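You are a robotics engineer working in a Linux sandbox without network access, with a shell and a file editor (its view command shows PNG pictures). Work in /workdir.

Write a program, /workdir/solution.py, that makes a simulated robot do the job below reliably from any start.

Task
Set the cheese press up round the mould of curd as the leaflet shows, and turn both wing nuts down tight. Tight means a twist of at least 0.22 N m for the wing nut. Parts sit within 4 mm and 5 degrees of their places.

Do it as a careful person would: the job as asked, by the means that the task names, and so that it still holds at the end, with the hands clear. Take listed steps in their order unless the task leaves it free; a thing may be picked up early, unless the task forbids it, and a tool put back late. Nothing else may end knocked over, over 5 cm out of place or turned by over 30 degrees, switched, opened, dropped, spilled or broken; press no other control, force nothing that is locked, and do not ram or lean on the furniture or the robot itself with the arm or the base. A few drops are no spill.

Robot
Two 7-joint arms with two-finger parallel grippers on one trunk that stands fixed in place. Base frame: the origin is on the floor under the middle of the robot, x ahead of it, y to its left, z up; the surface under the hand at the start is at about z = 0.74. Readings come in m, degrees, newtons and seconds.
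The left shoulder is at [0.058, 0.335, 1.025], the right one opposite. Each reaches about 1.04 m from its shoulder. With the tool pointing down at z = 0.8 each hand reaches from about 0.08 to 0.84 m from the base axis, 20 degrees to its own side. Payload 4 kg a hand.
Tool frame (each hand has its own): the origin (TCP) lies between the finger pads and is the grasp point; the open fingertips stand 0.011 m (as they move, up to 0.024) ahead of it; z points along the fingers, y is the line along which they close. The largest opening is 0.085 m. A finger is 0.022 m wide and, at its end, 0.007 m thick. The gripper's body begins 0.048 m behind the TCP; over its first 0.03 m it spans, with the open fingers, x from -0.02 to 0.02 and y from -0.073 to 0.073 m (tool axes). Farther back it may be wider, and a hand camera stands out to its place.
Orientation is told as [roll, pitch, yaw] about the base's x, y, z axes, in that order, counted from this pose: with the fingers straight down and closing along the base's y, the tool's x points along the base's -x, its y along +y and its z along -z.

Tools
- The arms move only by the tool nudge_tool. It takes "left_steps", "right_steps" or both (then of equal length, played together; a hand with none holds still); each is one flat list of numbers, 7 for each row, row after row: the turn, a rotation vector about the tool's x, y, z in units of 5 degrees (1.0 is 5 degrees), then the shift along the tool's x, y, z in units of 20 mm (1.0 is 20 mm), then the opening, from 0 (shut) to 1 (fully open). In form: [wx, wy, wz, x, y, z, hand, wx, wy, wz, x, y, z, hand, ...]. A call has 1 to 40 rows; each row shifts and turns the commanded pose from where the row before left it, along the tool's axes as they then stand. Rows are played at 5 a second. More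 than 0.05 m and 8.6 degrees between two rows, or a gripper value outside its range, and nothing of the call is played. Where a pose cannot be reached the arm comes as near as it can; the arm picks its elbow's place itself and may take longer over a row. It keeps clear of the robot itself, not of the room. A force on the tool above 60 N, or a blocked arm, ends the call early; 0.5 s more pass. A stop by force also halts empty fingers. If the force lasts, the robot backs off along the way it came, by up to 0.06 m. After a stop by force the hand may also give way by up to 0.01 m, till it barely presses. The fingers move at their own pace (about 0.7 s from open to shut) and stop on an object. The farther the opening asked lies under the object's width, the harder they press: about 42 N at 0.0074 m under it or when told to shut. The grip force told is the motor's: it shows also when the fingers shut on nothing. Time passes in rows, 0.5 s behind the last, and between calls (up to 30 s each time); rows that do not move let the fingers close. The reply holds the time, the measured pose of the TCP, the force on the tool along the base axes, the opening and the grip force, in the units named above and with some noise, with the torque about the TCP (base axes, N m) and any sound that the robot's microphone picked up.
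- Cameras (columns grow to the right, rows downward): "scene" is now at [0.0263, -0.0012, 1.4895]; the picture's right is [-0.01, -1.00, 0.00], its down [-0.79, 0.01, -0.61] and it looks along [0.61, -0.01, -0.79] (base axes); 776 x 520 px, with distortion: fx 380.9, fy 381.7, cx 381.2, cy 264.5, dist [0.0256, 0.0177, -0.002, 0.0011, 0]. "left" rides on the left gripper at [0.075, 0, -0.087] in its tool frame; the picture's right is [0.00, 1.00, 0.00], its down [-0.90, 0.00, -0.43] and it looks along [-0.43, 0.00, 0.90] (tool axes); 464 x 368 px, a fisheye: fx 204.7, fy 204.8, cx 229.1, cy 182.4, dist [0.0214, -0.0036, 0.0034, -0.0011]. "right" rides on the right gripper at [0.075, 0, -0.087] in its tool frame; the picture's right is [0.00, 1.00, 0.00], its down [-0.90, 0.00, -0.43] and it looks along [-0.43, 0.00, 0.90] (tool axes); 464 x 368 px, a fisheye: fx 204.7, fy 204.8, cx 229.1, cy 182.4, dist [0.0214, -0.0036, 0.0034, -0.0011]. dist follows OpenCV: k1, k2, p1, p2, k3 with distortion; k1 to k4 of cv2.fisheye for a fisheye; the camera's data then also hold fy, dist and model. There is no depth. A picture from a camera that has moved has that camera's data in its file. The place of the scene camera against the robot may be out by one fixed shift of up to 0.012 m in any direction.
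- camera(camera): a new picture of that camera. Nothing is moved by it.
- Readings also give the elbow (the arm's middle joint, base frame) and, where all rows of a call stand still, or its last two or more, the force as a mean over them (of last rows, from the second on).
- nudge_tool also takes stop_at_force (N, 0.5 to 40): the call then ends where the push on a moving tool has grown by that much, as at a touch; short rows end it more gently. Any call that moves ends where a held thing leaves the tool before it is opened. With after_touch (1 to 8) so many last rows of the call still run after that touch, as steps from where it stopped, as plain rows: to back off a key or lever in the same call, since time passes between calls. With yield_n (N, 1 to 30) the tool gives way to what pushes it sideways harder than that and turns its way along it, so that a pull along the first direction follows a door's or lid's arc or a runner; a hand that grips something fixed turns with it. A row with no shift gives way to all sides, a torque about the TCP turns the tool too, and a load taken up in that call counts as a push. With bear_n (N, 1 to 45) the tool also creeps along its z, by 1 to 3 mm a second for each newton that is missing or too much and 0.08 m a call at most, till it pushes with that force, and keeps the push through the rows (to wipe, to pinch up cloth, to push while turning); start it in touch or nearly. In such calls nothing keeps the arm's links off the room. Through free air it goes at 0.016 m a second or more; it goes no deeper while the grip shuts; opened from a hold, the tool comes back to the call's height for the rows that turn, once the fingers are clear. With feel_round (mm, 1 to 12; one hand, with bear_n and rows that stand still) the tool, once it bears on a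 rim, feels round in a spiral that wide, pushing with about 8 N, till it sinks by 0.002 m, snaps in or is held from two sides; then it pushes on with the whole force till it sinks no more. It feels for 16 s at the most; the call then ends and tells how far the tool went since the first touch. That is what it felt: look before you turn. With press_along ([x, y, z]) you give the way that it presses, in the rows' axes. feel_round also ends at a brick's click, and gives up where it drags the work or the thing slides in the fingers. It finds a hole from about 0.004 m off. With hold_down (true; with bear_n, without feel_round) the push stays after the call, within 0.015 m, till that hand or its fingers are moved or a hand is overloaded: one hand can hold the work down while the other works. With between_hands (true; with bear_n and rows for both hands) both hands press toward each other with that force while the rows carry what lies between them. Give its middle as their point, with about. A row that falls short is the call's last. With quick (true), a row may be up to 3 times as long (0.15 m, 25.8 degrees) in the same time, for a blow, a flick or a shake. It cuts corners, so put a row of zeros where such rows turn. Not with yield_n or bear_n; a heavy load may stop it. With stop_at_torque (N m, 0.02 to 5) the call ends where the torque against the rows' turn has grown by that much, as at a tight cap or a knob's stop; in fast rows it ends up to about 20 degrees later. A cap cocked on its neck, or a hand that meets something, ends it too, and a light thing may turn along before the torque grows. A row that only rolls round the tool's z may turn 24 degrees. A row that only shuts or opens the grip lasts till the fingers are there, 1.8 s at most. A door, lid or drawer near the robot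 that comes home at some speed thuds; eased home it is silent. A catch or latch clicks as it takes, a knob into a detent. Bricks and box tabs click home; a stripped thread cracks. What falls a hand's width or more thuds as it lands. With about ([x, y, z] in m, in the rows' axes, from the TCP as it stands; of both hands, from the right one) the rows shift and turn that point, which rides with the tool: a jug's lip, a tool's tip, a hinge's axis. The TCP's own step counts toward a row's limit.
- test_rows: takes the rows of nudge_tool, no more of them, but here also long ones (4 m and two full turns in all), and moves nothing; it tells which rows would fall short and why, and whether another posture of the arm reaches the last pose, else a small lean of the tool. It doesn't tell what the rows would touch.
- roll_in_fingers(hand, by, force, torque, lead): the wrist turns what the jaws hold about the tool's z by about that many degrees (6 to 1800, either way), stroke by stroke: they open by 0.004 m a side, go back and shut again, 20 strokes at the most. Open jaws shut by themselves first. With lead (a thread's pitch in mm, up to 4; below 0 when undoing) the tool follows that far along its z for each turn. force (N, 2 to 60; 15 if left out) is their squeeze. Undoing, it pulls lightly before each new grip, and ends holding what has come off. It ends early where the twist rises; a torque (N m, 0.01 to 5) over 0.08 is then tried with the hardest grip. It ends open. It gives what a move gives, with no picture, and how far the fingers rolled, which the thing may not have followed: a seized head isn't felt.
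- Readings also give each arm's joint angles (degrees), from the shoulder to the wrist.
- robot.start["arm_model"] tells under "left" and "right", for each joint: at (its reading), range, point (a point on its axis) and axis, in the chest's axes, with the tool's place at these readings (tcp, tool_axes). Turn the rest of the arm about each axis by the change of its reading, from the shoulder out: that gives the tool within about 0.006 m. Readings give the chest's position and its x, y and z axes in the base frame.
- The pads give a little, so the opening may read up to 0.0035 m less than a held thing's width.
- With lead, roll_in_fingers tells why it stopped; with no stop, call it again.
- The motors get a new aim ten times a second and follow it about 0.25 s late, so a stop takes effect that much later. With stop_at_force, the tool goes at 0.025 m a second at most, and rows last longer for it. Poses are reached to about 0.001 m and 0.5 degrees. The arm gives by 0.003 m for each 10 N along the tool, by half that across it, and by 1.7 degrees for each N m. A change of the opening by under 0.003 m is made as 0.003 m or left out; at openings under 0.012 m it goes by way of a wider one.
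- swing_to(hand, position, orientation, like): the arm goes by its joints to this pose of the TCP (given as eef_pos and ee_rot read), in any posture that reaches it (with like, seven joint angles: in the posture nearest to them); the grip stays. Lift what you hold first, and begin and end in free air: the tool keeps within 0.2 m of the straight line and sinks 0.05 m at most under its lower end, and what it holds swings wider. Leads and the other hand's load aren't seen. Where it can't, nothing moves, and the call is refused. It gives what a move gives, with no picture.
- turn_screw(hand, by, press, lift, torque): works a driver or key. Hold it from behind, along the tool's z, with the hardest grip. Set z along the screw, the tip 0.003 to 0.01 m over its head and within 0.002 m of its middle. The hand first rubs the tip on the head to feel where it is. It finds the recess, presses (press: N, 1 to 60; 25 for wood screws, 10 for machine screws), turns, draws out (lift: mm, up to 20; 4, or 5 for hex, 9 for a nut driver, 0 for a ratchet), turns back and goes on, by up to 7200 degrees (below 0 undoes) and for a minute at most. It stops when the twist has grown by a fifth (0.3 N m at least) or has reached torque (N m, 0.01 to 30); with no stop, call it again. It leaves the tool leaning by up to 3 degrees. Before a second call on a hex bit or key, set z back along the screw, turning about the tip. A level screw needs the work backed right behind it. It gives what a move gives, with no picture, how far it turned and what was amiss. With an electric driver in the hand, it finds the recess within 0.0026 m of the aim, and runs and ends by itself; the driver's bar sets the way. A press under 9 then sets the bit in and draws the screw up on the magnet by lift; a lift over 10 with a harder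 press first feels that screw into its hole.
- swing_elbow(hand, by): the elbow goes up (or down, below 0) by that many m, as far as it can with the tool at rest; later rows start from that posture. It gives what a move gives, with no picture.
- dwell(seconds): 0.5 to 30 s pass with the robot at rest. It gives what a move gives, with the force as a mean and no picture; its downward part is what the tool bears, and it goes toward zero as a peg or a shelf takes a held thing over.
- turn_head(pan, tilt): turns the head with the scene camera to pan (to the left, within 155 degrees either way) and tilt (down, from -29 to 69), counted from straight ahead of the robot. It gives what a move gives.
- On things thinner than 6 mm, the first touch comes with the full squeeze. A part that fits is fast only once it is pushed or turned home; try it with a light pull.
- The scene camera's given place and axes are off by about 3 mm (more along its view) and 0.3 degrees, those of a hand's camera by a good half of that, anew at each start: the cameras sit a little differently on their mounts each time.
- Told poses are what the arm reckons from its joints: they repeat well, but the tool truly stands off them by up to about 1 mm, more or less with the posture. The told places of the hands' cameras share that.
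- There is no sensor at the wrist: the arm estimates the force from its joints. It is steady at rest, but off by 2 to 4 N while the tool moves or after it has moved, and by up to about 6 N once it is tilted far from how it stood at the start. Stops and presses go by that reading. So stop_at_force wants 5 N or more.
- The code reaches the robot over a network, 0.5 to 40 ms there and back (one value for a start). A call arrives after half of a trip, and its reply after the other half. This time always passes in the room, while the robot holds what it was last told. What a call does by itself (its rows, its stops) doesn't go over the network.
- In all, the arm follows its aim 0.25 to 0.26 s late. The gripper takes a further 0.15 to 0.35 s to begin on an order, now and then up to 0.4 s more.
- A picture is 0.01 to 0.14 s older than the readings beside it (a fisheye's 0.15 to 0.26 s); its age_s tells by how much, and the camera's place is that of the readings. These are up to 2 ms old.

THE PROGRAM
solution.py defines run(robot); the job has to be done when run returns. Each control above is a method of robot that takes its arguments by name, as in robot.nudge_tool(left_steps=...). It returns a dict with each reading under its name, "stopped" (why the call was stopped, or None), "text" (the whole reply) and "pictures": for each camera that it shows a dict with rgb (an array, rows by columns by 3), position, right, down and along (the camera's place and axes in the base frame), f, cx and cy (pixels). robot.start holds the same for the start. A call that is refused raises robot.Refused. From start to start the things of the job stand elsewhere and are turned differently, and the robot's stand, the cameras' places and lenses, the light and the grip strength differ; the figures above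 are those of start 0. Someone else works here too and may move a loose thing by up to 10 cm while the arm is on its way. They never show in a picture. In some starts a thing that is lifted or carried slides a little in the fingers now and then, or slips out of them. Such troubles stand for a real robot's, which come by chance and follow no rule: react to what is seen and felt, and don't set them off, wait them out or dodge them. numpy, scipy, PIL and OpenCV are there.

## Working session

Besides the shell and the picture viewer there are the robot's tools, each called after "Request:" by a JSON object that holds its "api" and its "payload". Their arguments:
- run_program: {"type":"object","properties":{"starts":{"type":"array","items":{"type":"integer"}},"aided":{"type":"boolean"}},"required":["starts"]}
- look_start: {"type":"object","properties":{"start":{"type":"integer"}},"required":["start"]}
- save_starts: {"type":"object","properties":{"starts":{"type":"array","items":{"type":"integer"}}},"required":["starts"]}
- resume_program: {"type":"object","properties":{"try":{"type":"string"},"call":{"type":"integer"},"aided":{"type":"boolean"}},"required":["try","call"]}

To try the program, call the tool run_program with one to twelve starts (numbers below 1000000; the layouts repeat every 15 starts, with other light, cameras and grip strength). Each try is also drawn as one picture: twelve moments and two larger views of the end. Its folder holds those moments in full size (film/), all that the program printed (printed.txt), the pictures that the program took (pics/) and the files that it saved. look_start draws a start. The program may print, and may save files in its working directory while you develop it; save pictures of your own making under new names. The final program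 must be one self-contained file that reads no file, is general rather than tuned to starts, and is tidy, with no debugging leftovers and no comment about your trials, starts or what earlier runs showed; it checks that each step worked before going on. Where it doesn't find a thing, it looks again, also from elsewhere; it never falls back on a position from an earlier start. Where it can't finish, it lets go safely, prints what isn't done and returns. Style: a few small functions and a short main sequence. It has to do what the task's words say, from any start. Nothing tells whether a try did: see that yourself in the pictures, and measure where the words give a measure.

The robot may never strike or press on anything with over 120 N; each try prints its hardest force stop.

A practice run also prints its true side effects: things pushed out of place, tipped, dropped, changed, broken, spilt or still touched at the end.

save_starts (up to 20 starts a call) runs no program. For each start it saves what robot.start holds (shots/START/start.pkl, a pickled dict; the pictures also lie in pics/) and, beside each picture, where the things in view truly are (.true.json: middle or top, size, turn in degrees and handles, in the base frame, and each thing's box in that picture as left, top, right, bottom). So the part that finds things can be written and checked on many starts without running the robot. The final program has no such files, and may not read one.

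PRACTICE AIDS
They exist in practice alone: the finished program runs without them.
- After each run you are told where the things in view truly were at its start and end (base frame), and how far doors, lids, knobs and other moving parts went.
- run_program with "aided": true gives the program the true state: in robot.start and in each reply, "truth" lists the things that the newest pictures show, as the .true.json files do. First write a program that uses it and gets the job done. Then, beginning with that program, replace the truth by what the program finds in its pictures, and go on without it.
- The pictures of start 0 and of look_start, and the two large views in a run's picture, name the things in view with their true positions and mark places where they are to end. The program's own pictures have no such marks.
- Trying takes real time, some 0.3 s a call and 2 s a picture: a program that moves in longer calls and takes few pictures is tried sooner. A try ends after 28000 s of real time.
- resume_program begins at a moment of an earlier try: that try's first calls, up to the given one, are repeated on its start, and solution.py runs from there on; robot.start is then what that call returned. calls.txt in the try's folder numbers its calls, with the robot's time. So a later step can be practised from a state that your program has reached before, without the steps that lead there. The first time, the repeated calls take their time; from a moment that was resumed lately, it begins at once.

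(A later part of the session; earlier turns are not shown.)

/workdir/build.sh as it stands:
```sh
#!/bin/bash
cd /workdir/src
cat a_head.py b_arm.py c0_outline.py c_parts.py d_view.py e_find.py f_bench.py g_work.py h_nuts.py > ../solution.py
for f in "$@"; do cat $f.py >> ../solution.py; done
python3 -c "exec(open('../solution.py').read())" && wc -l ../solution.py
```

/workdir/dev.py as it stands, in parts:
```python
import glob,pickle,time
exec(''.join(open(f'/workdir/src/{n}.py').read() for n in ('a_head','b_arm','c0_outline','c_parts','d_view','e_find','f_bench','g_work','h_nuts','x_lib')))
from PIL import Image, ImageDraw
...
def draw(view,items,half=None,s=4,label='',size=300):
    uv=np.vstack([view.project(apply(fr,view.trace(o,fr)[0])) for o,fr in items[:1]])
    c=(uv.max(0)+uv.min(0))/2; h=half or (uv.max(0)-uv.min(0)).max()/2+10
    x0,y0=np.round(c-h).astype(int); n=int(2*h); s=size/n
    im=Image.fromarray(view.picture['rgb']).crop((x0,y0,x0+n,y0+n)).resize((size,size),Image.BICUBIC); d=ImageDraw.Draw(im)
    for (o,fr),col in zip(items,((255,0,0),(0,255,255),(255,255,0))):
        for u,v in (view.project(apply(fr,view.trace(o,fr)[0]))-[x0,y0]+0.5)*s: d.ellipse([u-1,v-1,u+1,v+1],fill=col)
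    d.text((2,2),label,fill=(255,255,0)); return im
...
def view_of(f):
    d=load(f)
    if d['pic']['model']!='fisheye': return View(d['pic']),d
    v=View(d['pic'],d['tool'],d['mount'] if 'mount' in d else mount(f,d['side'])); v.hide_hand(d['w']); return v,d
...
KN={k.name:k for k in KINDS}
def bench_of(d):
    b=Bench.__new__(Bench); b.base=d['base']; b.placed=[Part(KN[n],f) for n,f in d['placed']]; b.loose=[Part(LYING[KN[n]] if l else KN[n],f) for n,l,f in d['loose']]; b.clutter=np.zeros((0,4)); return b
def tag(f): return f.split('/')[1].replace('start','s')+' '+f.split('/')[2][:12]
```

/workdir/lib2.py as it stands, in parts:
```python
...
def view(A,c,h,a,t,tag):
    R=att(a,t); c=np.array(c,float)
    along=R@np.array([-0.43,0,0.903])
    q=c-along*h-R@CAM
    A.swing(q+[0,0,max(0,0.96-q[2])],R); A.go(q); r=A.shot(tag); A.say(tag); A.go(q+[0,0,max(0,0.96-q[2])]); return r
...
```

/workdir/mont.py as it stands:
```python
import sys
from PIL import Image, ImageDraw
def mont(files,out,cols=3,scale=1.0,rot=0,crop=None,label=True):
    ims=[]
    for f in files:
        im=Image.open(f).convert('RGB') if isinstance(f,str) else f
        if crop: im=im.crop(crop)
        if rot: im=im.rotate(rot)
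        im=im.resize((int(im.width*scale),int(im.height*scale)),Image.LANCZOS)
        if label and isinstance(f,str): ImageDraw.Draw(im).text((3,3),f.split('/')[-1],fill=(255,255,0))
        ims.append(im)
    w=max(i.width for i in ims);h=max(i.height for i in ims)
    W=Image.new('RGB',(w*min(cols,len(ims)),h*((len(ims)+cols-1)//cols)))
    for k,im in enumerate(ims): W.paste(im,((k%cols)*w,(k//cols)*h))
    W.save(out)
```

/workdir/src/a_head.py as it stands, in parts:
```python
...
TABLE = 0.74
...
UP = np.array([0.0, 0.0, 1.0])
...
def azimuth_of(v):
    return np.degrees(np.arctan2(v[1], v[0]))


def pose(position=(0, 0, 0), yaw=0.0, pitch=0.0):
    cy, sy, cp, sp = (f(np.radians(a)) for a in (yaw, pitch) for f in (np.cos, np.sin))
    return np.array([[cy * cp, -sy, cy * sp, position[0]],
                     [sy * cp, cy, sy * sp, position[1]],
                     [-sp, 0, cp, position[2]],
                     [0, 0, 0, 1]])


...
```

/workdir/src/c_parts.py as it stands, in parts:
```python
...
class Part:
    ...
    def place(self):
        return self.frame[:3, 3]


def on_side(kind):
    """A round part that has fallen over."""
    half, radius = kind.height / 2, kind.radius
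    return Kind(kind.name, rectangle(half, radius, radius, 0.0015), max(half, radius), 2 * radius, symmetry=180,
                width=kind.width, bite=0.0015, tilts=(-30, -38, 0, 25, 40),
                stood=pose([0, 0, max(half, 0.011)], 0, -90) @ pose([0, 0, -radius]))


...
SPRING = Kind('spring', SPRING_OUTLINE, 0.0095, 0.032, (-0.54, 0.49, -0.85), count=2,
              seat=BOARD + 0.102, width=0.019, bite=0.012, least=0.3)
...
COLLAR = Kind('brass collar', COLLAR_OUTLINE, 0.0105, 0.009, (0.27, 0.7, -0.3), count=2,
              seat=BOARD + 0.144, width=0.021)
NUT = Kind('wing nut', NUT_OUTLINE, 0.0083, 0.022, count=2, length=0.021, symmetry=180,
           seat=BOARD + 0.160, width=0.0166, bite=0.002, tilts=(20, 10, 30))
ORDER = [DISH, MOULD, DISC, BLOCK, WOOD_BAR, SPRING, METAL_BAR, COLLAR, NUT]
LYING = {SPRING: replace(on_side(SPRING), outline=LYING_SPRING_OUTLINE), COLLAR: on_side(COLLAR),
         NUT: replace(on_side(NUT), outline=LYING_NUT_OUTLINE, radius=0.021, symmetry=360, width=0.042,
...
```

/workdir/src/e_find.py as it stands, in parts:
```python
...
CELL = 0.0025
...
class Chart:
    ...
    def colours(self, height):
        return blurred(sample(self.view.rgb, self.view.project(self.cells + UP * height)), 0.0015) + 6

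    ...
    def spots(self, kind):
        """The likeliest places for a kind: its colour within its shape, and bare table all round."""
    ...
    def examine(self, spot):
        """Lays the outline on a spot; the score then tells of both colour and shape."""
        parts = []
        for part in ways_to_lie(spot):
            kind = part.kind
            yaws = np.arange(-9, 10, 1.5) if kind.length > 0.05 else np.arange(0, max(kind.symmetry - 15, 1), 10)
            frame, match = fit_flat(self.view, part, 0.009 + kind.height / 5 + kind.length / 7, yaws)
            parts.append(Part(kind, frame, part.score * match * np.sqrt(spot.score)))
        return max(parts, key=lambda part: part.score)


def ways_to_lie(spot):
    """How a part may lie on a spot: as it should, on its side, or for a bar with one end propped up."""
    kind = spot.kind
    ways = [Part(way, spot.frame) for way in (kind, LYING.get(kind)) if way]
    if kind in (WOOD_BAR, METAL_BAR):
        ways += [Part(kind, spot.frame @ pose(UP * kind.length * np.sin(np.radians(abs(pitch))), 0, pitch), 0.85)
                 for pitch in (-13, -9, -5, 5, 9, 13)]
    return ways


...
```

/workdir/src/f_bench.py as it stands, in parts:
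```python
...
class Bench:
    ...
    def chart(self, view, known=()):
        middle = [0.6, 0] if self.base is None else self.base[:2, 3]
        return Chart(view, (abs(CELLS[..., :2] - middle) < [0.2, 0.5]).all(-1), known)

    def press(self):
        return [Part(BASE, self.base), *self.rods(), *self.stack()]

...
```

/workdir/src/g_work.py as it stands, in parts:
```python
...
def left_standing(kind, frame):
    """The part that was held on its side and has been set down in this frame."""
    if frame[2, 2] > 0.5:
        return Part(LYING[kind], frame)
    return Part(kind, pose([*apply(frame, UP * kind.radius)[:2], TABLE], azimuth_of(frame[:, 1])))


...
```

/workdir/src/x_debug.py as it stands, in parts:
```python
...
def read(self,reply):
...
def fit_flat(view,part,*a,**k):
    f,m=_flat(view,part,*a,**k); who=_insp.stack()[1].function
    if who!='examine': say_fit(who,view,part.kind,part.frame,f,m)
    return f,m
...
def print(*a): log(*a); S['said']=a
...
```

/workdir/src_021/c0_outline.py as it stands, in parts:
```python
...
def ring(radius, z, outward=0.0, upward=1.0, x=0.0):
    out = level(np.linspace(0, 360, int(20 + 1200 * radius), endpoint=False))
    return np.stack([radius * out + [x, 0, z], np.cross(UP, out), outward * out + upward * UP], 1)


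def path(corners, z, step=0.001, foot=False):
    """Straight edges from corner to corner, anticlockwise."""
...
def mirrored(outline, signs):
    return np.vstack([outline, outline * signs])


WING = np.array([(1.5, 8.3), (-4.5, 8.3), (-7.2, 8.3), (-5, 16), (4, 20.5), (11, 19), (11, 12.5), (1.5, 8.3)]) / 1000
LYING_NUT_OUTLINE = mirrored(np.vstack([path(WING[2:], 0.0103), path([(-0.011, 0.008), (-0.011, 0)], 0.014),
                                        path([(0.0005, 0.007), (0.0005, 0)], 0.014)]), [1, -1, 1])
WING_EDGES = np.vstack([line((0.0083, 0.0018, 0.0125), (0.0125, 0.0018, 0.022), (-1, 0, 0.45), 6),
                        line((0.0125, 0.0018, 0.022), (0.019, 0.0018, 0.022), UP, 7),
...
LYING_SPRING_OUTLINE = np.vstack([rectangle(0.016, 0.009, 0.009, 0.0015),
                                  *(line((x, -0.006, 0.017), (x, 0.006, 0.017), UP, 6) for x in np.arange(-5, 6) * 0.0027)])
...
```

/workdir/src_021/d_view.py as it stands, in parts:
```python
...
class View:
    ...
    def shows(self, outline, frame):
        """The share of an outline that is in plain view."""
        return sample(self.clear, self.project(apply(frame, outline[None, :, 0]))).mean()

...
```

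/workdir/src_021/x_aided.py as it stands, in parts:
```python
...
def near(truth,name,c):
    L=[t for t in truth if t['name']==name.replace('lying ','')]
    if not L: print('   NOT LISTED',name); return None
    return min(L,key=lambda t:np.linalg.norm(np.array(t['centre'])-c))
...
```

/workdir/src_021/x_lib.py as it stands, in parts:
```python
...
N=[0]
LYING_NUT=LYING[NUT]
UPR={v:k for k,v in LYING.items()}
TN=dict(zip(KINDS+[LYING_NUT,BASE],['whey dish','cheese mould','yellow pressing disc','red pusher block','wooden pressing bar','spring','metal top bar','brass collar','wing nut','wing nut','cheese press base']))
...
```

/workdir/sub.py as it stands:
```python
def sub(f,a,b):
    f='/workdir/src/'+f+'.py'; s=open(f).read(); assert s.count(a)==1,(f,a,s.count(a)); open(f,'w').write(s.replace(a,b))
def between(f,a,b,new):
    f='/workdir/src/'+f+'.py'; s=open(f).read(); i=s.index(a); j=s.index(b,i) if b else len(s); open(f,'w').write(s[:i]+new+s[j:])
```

```bash
cd /workdir && for s in 0 11 14; do echo == $s; awk '/find wing/{f=$5" "$6" "$NF} / plan /{p=$5" "$7" tilt "$(NF-8)"/"$(NF-7)" "$NF} /low way/{lw=$4" "$6} /lower set_down/&&!sd{sd=$5} /RESULT/{print f,"|",p,"|",lw,sd,"|",substr($0,index($0,"RESULT")+7,100); sd=""} /STOP/{print}' runs/025_start$s/log.txt; done
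```

```text
== 0
nut lying 123 | right 4 tilt to/[ 60 | 0.055 4 6.4 | 0.042 ('wing nut', [0.589, -0.406, 0.751], -21.0, 0, [0.74, 0.762])
196 STOP stopped in row 1 (right hand): the held thing left the tool; [0.5912, -0.4303, 0.767]
nut lying 90R | right 4 tilt -30/to 60 | 0.057 4 0.0 | the fingers missed the wing nut
nut 0.60 1.9 | right 4 tilt -30/to 60 | 0.057 4  | lost or upright
nut lying 90R | left 3 tilt tilt/-38 52 | 0.090 4 2.3 | 0.0411 ('wing nut', [0.739, 0.328, 0.751], -178.0, 0, [0.74, 0.762])
nut lying 90R | left 3 tilt tilt/-38 52 | 0.090 4  | the fingers missed the wing nut
nut 0.83 -0.0 | left 3 tilt tilt/-38 52 | 0.090 4  | lost or upright
== 11
nut lying 123 | left 5 tilt tilt/-38 52 | 0.055 6 6.4 | 0.042 ('wing nut', [0.466, 0.339, 0.751], -179.0, 0, [0.74, 0.762])
nut lying 123 | left 6 tilt tilt/-30 60 | 0.055 6 0.6 | 0.042 ('wing nut', [0.458, 0.35, 0.751], 173.0, 0, [0.74, 0.762])
nut lying 123 | left 6 tilt tilt/-30 60 | 0.055 6 -0.6 | 0.042 ('wing nut', [0.457, 0.346, 0.751], 173.0, 0, [0.74, 0.762])
459 STOP stopped (right hand): the held thing left the tool; the comm [0.5558, -0.2783, 0.803]
nut lying 90R | right 4 tilt -38/to 52 | 0.055 5  | the right arm was stopped on its way
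nut lying 123 | right 3 tilt -38/to 52 | 0.055 5 6.0 | 0.042 ('wing nut', [0.546, -0.287, 0.751], 15.0, 0, [0.74, 0.762])
630 STOP stopped in row 3 (right hand): the held thing left the tool; [0.5665, -0.3114, 0.8025]
nut lying 123 | right 4 tilt -38/to 52 | 0.056 4 0.5 | the right arm was stopped in row 3 (right hand): the held thing left the tool; the commanded pose is
== 14
nut lying 90R | right 4 tilt -38/to 52 | 0.055 5 2.7 | 0.0408 ('wing nut', [0.48, -0.183, 0.751], 11.0, 0, [0.74, 0.762])
nut lying 90R | right 4 tilt -38/to 52 | 0.055 5  | the fingers missed the wing nut
nut 0.72 -1.6 | right 4 tilt -38/to 52 | 0.055 5  | lost or upright
nut lying 90R | left 7 tilt tilt/-30 60 | 0.055 11 2.2 | 0.0413 ('wing nut', [0.694, 0.406, 0.751], 133.0, 0, [0.74, 0.762])
nut lying 90R | left 7 tilt tilt/-30 60 | 0.055 11  | the fingers missed the wing nut
nut 0.83 -0.1 | left 7 tilt tilt/-30 60 | 0.055 11  | lost or upright
```

```bash
cd /workdir && awk '$1>100&&$1<215' runs/025_start0/log.txt | cut -c1-150; echo; awk '$1>400' runs/025_start11/log.txt | cut -c1-150
```

```text
110    lower pick_up short 0.3 F [-1.8  1.6  1.7] w 0.0583 xy [ 590.5 -422.1]
116    low way 0.055 stops 4 True
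131    lower set_down short 6.4 F [-3.   0.7 -0.3] w 0.042 xy [ 588.2 -400.5]
136 RESULT 0.042 ('wing nut', [0.589, -0.406, 0.751], -21.0, 0, [0.74, 0.762])
144    lower pick_up short 0.7 F [-2.6  1.2  2.6] w 0.0583 xy [ 588.3 -400.4]
148    low way 0.057 stops 4 True
163    lower set_down short 0.0 F [-0.9  0.7  2.4] w 0.042 xy [ 590.1 -421.5]
175    v6 find wing nut lying 0.87 [ 0.585 -0.424] err [-0.8 -0.6  0.3] truetilt 90R
175 plan wing nut right cost 4 from [ 0.59 -0.43] h -44 tilt -30 to [ 0.59 -0.41] h -105 tilt 60
191    lower pick_up short -0.7 F [-1.3 -0.8  2.1] w 0.0576 xy [ 591.1 -429.5]
196 STOP stopped in row 1 (right hand): the held thing left the tool; [0.5912, -0.4303, 0.767]
200 RESULT the fingers missed the wing nut
208    v7 find wing nut  0.60 [ 0.564 -0.405] err [-1.5  0.6  0. ] truetilt 0 yaw 1.9
208 RESULT lost or upright

409    lower press_level short 2.1 F [-3.1 -0.1  3. ] w 0.0244 xy [ 554.3 -278.2]
432    v12 find wing nut lying 0.76 [ 0.553 -0.269] err [0.8 1.2 0.3] truetilt 90R
432 plan wing nut right cost 4 from [ 0.56 -0.28] h -71 tilt -38 to [ 0.55 -0.26] h -60 tilt 52
453    lower pick_up short 0.7 F [ 0.1  1.1 -2.2] w 0.0584 xy [ 555.7 -278.5]
459    low way 0.055 stops 5 True
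459 STOP stopped (right hand): the held thing left the tool; the comm [0.5558, -0.2783, 0.803]
459 RESULT the right arm was stopped on its way
476    v13 find wing nut lying 0.48 [ 0.551 -0.294] err [4.5 1.  0.3] truetilt 90R
495    lower tip short 2.3 F [-2.6  0.7  3.5] w 0.0244 xy [ 559.6 -308.1]
513    v14 find wing nut lying 0.55 [ 0.549 -0.295] err [ 1.9 -0.2  0.3] truetilt 123
513 plan wing nut right cost 3 from [ 0.55 -0.3 ] h -54 tilt -38 to [ 0.55 -0.28] h -75 tilt 52
535    lower pick_up short 0.5 F [ 0.1  1.4 -0.6] w 0.058 xy [ 555.1 -303.4]
539    low way 0.055 stops 5 True
554    lower set_down short 6.0 F [-3.7  1.7 -0.8] w 0.042 xy [ 545.3 -280.8]
558 RESULT 0.042 ('wing nut', [0.546, -0.287, 0.751], 15.0, 0, [0.74, 0.762])
568    lower pick_up short 0.3 F [-2.   1.5  0.7] w 0.0584 xy [ 544.4 -281.6]
574    low way 0.056 stops 4 True
587    lower set_down short 0.5 F [ 0.7  1.5 -0.1] w 0.0416 xy [ 554.8 -303.6]
604    v16 find wing nut lying 0.53 [ 0.559 -0.304] err [2.  0.6 0.3] truetilt 123
604 plan wing nut right cost 4 from [ 0.57 -0.31] h -42 tilt -38 to [ 0.55 -0.29] h -60 tilt 52
624    lower pick_up short -0.1 F [-0.9  0.8  0.3] w 0.058 xy [ 567.  -310.9]
630 STOP stopped in row 3 (right hand): the held thing left the tool; [0.5665, -0.3114, 0.8025]
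630 RESULT the right arm was stopped in row 3 (right hand): the held thing left the tool; the commanded pose is now the measured one
```

```bash
cd /workdir && cat > w10.py <<'E'
exec(open('dev.py').read())
import sys
ims=[]
for f in sum([sorted(glob.glob(g)) for g in sys.argv[1].split(',')],[]):
    v,d=view_of(f); kind=KN[d['kind']]; b=bench_of(d)
    part=min(b.loose,key=lambda p:np.linalg.norm(p.place-d['source'][:3,3])); b.loose.remove(part)
    c=b.chart(v,b.press()+b.loose); sp=c.spots(kind); ex=[c.examine(s) for s in sp]
    t=near(d['truth'],TN[kind],part.place)
    print(tag(f),part.place[:2],t and t['centre'],t and t['tilt'],[(round(float(s.score),2),round(float(e.score),2),e.place[:2].round(3)) for s,e in zip(sp,ex)])
    im=np.clip(c.colours(0),0,255).astype('uint8'); im[c.seen==0]//=3; im=np.ascontiguousarray(im)
    if t: cv2.circle(im,(int((t['centre'][1]-c.cells[0,0,1])/CELL),int((t['centre'][0]-c.cells[0,0,0])/CELL)),16,(255,0,0),1)
    ims+= [Image.fromarray(v.picture['rgb']).resize((348,276)),Image.fromarray(im[::-1,::-1]).resize((276,276))]
mont(ims,'pics/a.png',4)
E
python3 w10.py 'runs/023_start11/v01[189]*,runs/023_start14/v00[58]*,runs/023_start14/v011*,runs/024_start11/v008*,runs/022_start4/v052*'
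```

```text
023_s11 v011_nut_loo [0.4643 0.3227] [0.49, 0.298, 0.748] 123 [(0.96, 0.31, array([0.486, 0.307])), (0.64, 0.35, array([0.744, 0.533]))]
023_s11 v018_nut_loo [0.4951 0.2862] [0.49, 0.298, 0.748] 123 [(0.99, 0.39, array([0.492, 0.299])), (0.65, 0.59, array([0.741, 0.51 ]))]
023_s11 v019_nut_loo [0.741  0.5101] [0.49, 0.298, 0.748] 123 [(0.42, 0.2, array([0.745, 0.508])), (0.38, 0.2, array([0.747, 0.352]))]
023_s14 v005_nut_loo [ 0.4638 -0.0977] [0.466, -0.043, 0.748] 123 [(0.82, 0.34, array([ 0.467, -0.047])), (0.56, 0.12, array([ 0.419, -0.363]))]
023_s14 v008_nut_loo [0.6938 0.4043] [0.746, 0.433, 0.748] 123 [(1.0, 0.37, array([0.747, 0.434])), (0.54, 0.3, array([0.88, 0.44]))]
023_s14 v011_nut_loo [0.7437 0.4025] [0.746, 0.433, 0.748] 123 [(0.92, 0.35, array([0.75 , 0.434])), (0.51, 0.23, array([0.882, 0.439]))]
024_s11 v008_nut_loo [0.4688 0.3355] [0.485, 0.287, 0.748] 123 [(0.94, 0.31, array([0.483, 0.294])), (0.63, 0.37, array([0.746, 0.542]))]
022_s4 v052_nut_loo [0.7735 0.2718] [0.779, 0.324, 0.748] 123 [(1.0, 0.38, array([0.778, 0.327])), (0.47, 0.21, array([0.843, 0.365]))]
```

View /workdir/pics/a.png

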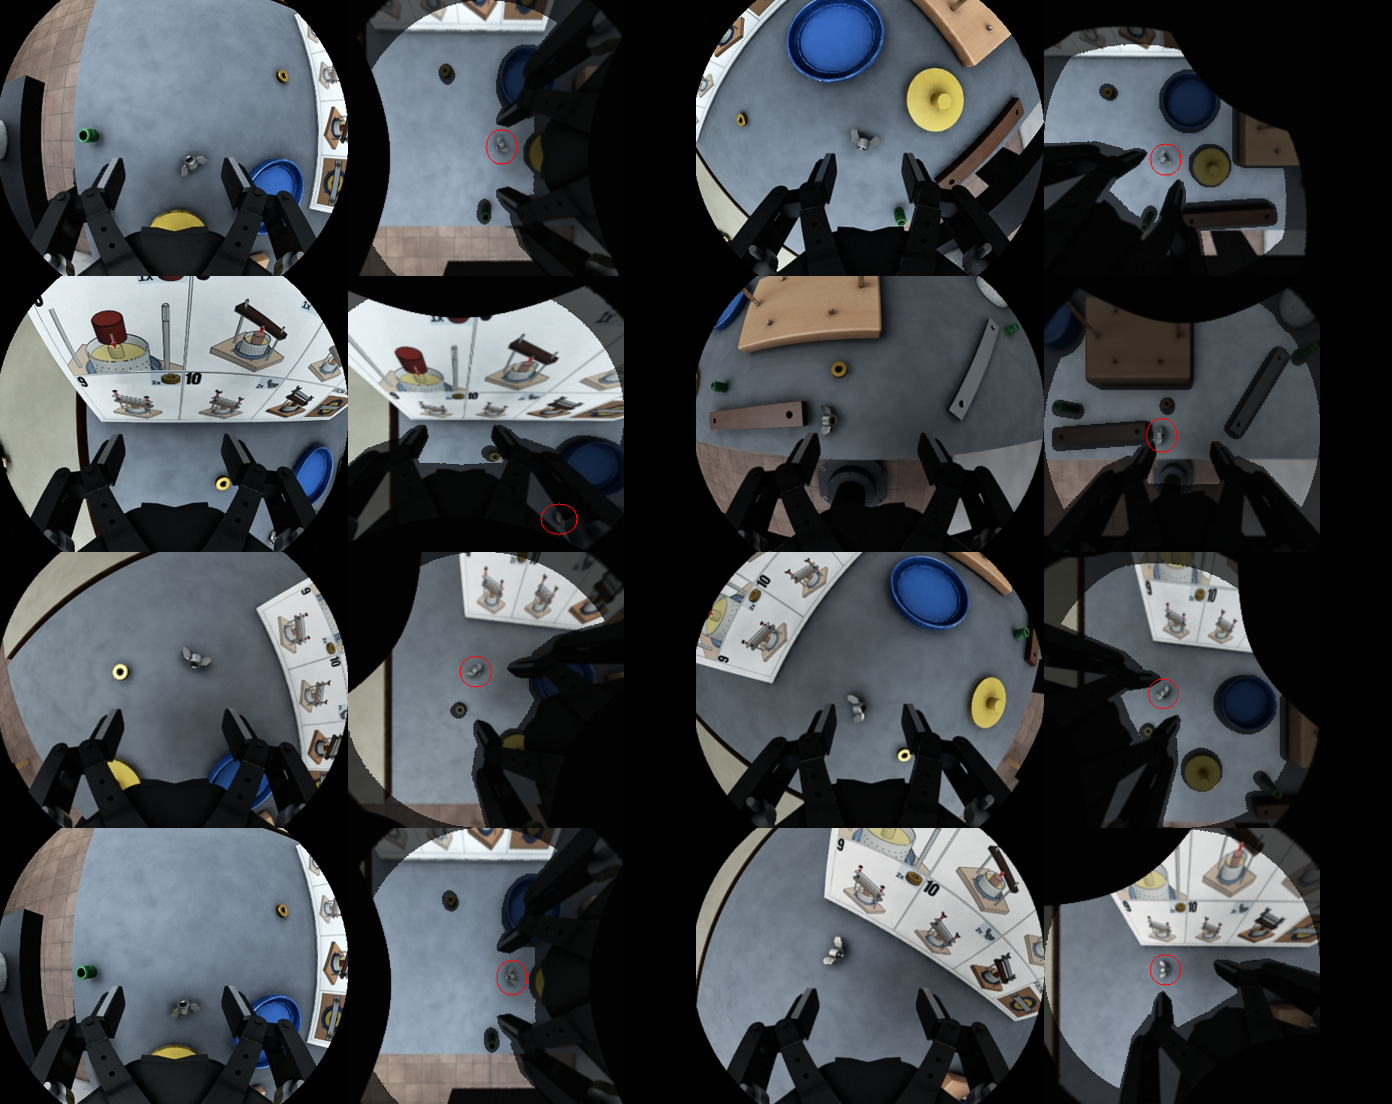

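```bash
cd /workdir && python3 - <<'E'
from sub import *
between('c0_outline',"WING = np.array","WING_EDGES =",'''def carried(outline, frame):
    outline = outline @ frame[:3, :3].T
    outline[:, 0] += frame[:3, 3]
    return outline


WING = np.array([(-7.2, 8.3), (-5, 16), (4, 20.5), (11, 19), (11, 12.5), (1.5, 8.3)]) / 1000
LYING_NUT_OUTLINE = mirrored(np.vstack([path(WING, 0.0103), path([(-0.011, 0.008), (-0.011, 0)], 0.014),
                                        path([(0.0005, 0.007), (0.0005, 0)], 0.014)]), [1, -1, 1])
NUT_FOOT = carried(np.vstack([ring(0.008, 0), ring(0.0045, 0)]), pose([-0.011, 0, 0], 0, -90))
TIPPED_NUT_OUTLINE = carried(np.vstack([mirrored(path(WING, 0.002), [1, -1, 1]), NUT_FOOT]), pose(UP * 0.0074, 0, 33))
''')
between('c_parts',"LYING = {","\nCAMERA",'''LYING_NUT = replace(on_side(NUT), outline=LYING_NUT_OUTLINE, radius=0.021, symmetry=360, width=0.042,
                    bite=-0.0012, gap=0.016, grips=((0.003, 0),))
LYING = {SPRING: [replace(on_side(SPRING), outline=LYING_SPRING_OUTLINE)], COLLAR: [on_side(COLLAR)],
         NUT: [LYING_NUT, replace(LYING_NUT, outline=TIPPED_NUT_OUTLINE)]}
''')
sub('e_find',"ways = [Part(way, spot.frame) for way in (kind, LYING.get(kind)) if way]","ways = [Part(way, spot.frame) for way in (kind, *LYING.get(kind, ()))]")
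sub('e_find',"            parts.append(Part(kind, frame, part.score * match * np.sqrt(spot.score)))","            in_view = min(1, self.view.shows(kind.outline, frame) / 0.6)\n            parts.append(Part(kind, frame, part.score * match * in_view * np.sqrt(spot.score)))")
sub('g_work',"return Part(LYING[kind], frame)","return Part(LYING[kind][0], frame)")
sub('x_lib',"LYING_NUT=LYING[NUT]\nUPR={v:k for k,v in LYING.items()}","UPR={w:k for k,v in LYING.items() for w in v}")
s=open('dev.py').read().replace("LYING[KN[n]]","LYING[KN[n]][0]"); open('dev.py','w').write(s)
E
cat > w11.py <<'E'
exec(open('dev.py').read())
import sys
from collections import defaultdict
ims=[]; R_=defaultdict(list)
for f in sum([sorted(glob.glob(g)) for g in sys.argv[1].split(',')],[]):
    v,d=view_of(f); t=near(d['truth'],'wing nut',d['source'][:3,3])
    if not t or np.linalg.norm((t['centre']-v.centre)[:2])>0.09: continue
    state='up' if t['tilt']<5 else 'tip' if t['tilt']>110 else 'roll' if t['foot_top_z'][1]>.7595 else 'flat'
    if len(R_[state])>=int(sys.argv[2]): continue
    r=[fit_flat(v,Part(k,pose([t['centre'][0]+.003,t['centre'][1]-.002,TABLE])),0.015,np.arange(0,k.symmetry-15,10)) for k in (NUT,*LYING[NUT])]
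    b=int(np.argmax([m for _,m in r])); fr=r[b][0]
    e=np.linalg.inv(fr)@[*t['centre'],1]; y=(azimuth_of(fr[:,0])-t['yaw']+90*(b>0)+90)%180-90
    R_[state].append([m for _,m in r]+[b,e[0]*1000,e[1]*1000,y])
    if state=='tip': ims.append(draw(v,[(LYING[NUT][1].outline[::2],r[2][0])],half=30,label=f'{r[2][1]:.2f}',size=200))
np.set_printoptions(precision=2)
for k,X in R_.items():
    X=np.array(X); print(k,len(X),'chosen',np.bincount(X[:,3].astype(int),minlength=3),'min',X[:,:3].min(0),'med',np.median(X[:,:3],0),'err mean',X[:,4:].mean(0),'max',abs(X[:,4:]).max(0))
mont(ims[:21],'pics/a.png',7)
E
python3 w11.py 'runs/022_start[345]*/v*nut_look*,runs/02[345]*/v*nut_look*' 28
```

```text
flat 28 chosen [ 0 28  0] min [0.25 0.51 0.33] med [0.31 0.65 0.44] err mean [ 0.16  0.04 -0.16] max [1.82 2.49 2.85]
tip 28 chosen [ 0  0 28] min [0.29 0.25 0.43] med [0.35 0.45 0.57] err mean [-0.17 -0.38  3.06] max [11.17 10.57 84.72]
roll 28 chosen [ 0 28  0] min [0.27 0.36 0.3 ] med [0.3  0.58 0.45] err mean [-0.37  0.35  0.82] max [1.67 3.33 5.84]
up 28 chosen [28  0  0] min [0.39 0.26 0.25] med [0.54 0.3  0.32] err mean [-0.47 -0.15 -0.2 ] max [2.69 1.38 3.18]
```

View /workdir/pics/a.png

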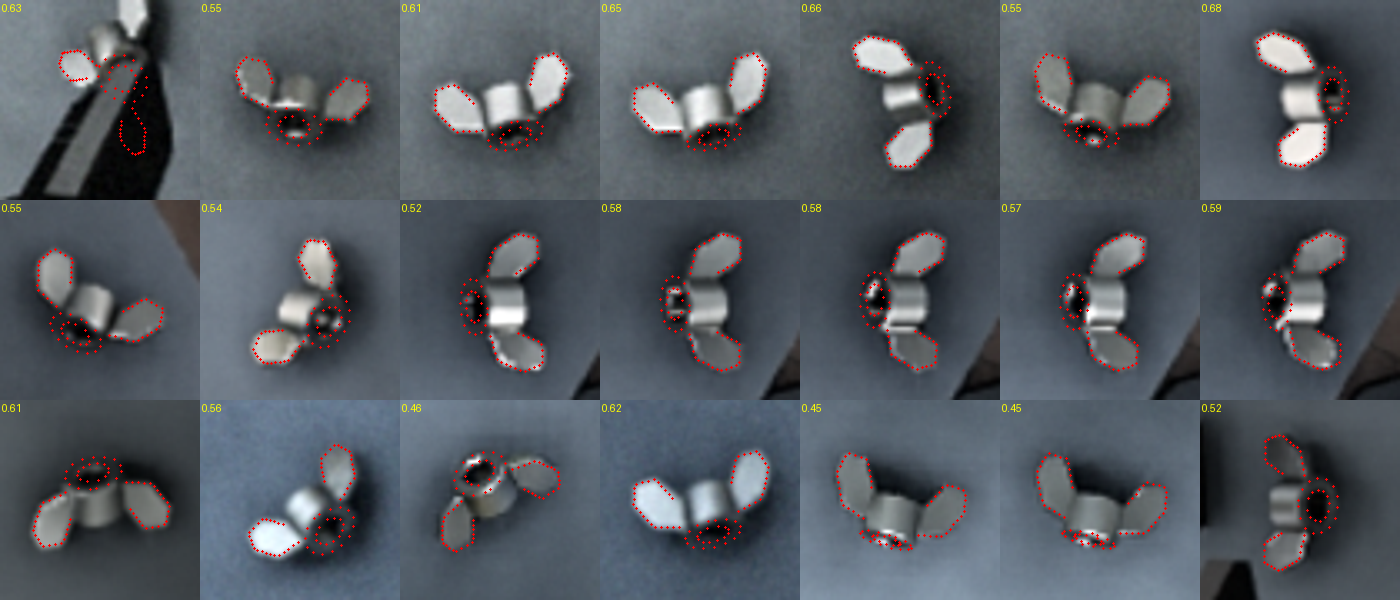

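```bash
cd /workdir && ls && ./build.sh x_lib x_debug && wc -l solution.py src/* && ls runs | tail -20
```

```text
build.sh
cam.py
dev.py
g2.py
geo.py
lay.py
lib0.py
lib1.py
lib2.py
mont.py
o1.txt
o2.txt
pics
runs
shots
solution.py
src
src_017
src_021
start0
sub.py
t1.py
t10.py
t11.py
t2.py
t3.py
t4.py
t5.py
t6.py
t7.py
t8.py
t9.py
tints.pkl
tplan.py
u1.py
u10.py
u2.py
u3.py
u4.py
u5.py
u6.py
u7.py
u8.py
u9.py
vw.py
w1.py
w10.py
w11.py
w2.py
w3.py
w4.py
w5.py
w6.py
w7.py
w8.py
w9.py
1409 ../solution.py
  1409 solution.py
    81 src/a_head.py
   217 src/b_arm.py
    76 src/c0_outline.py
   178 src/c_parts.py
   177 src/d_view.py
   122 src/e_find.py
   135 src/f_bench.py
   198 src/g_work.py
   120 src/h_nuts.py
   102 src/x_aided.py
    80 src/x_debug.py
    14 src/x_feel.py
    25 src/x_lib.py
    34 src/x_nut.py
    17 src/x_press.py
     6 src/x_survey.py
    31 src/x_test.py
  3022 total
022_start10
022_start11
022_start12
022_start13
022_start14
022_start2
022_start3
022_start38
022_start4
022_start46
022_start47
022_start52
023_start0
023_start11
023_start14
024_start0
024_start11
025_start0
025_start11
025_start14
```

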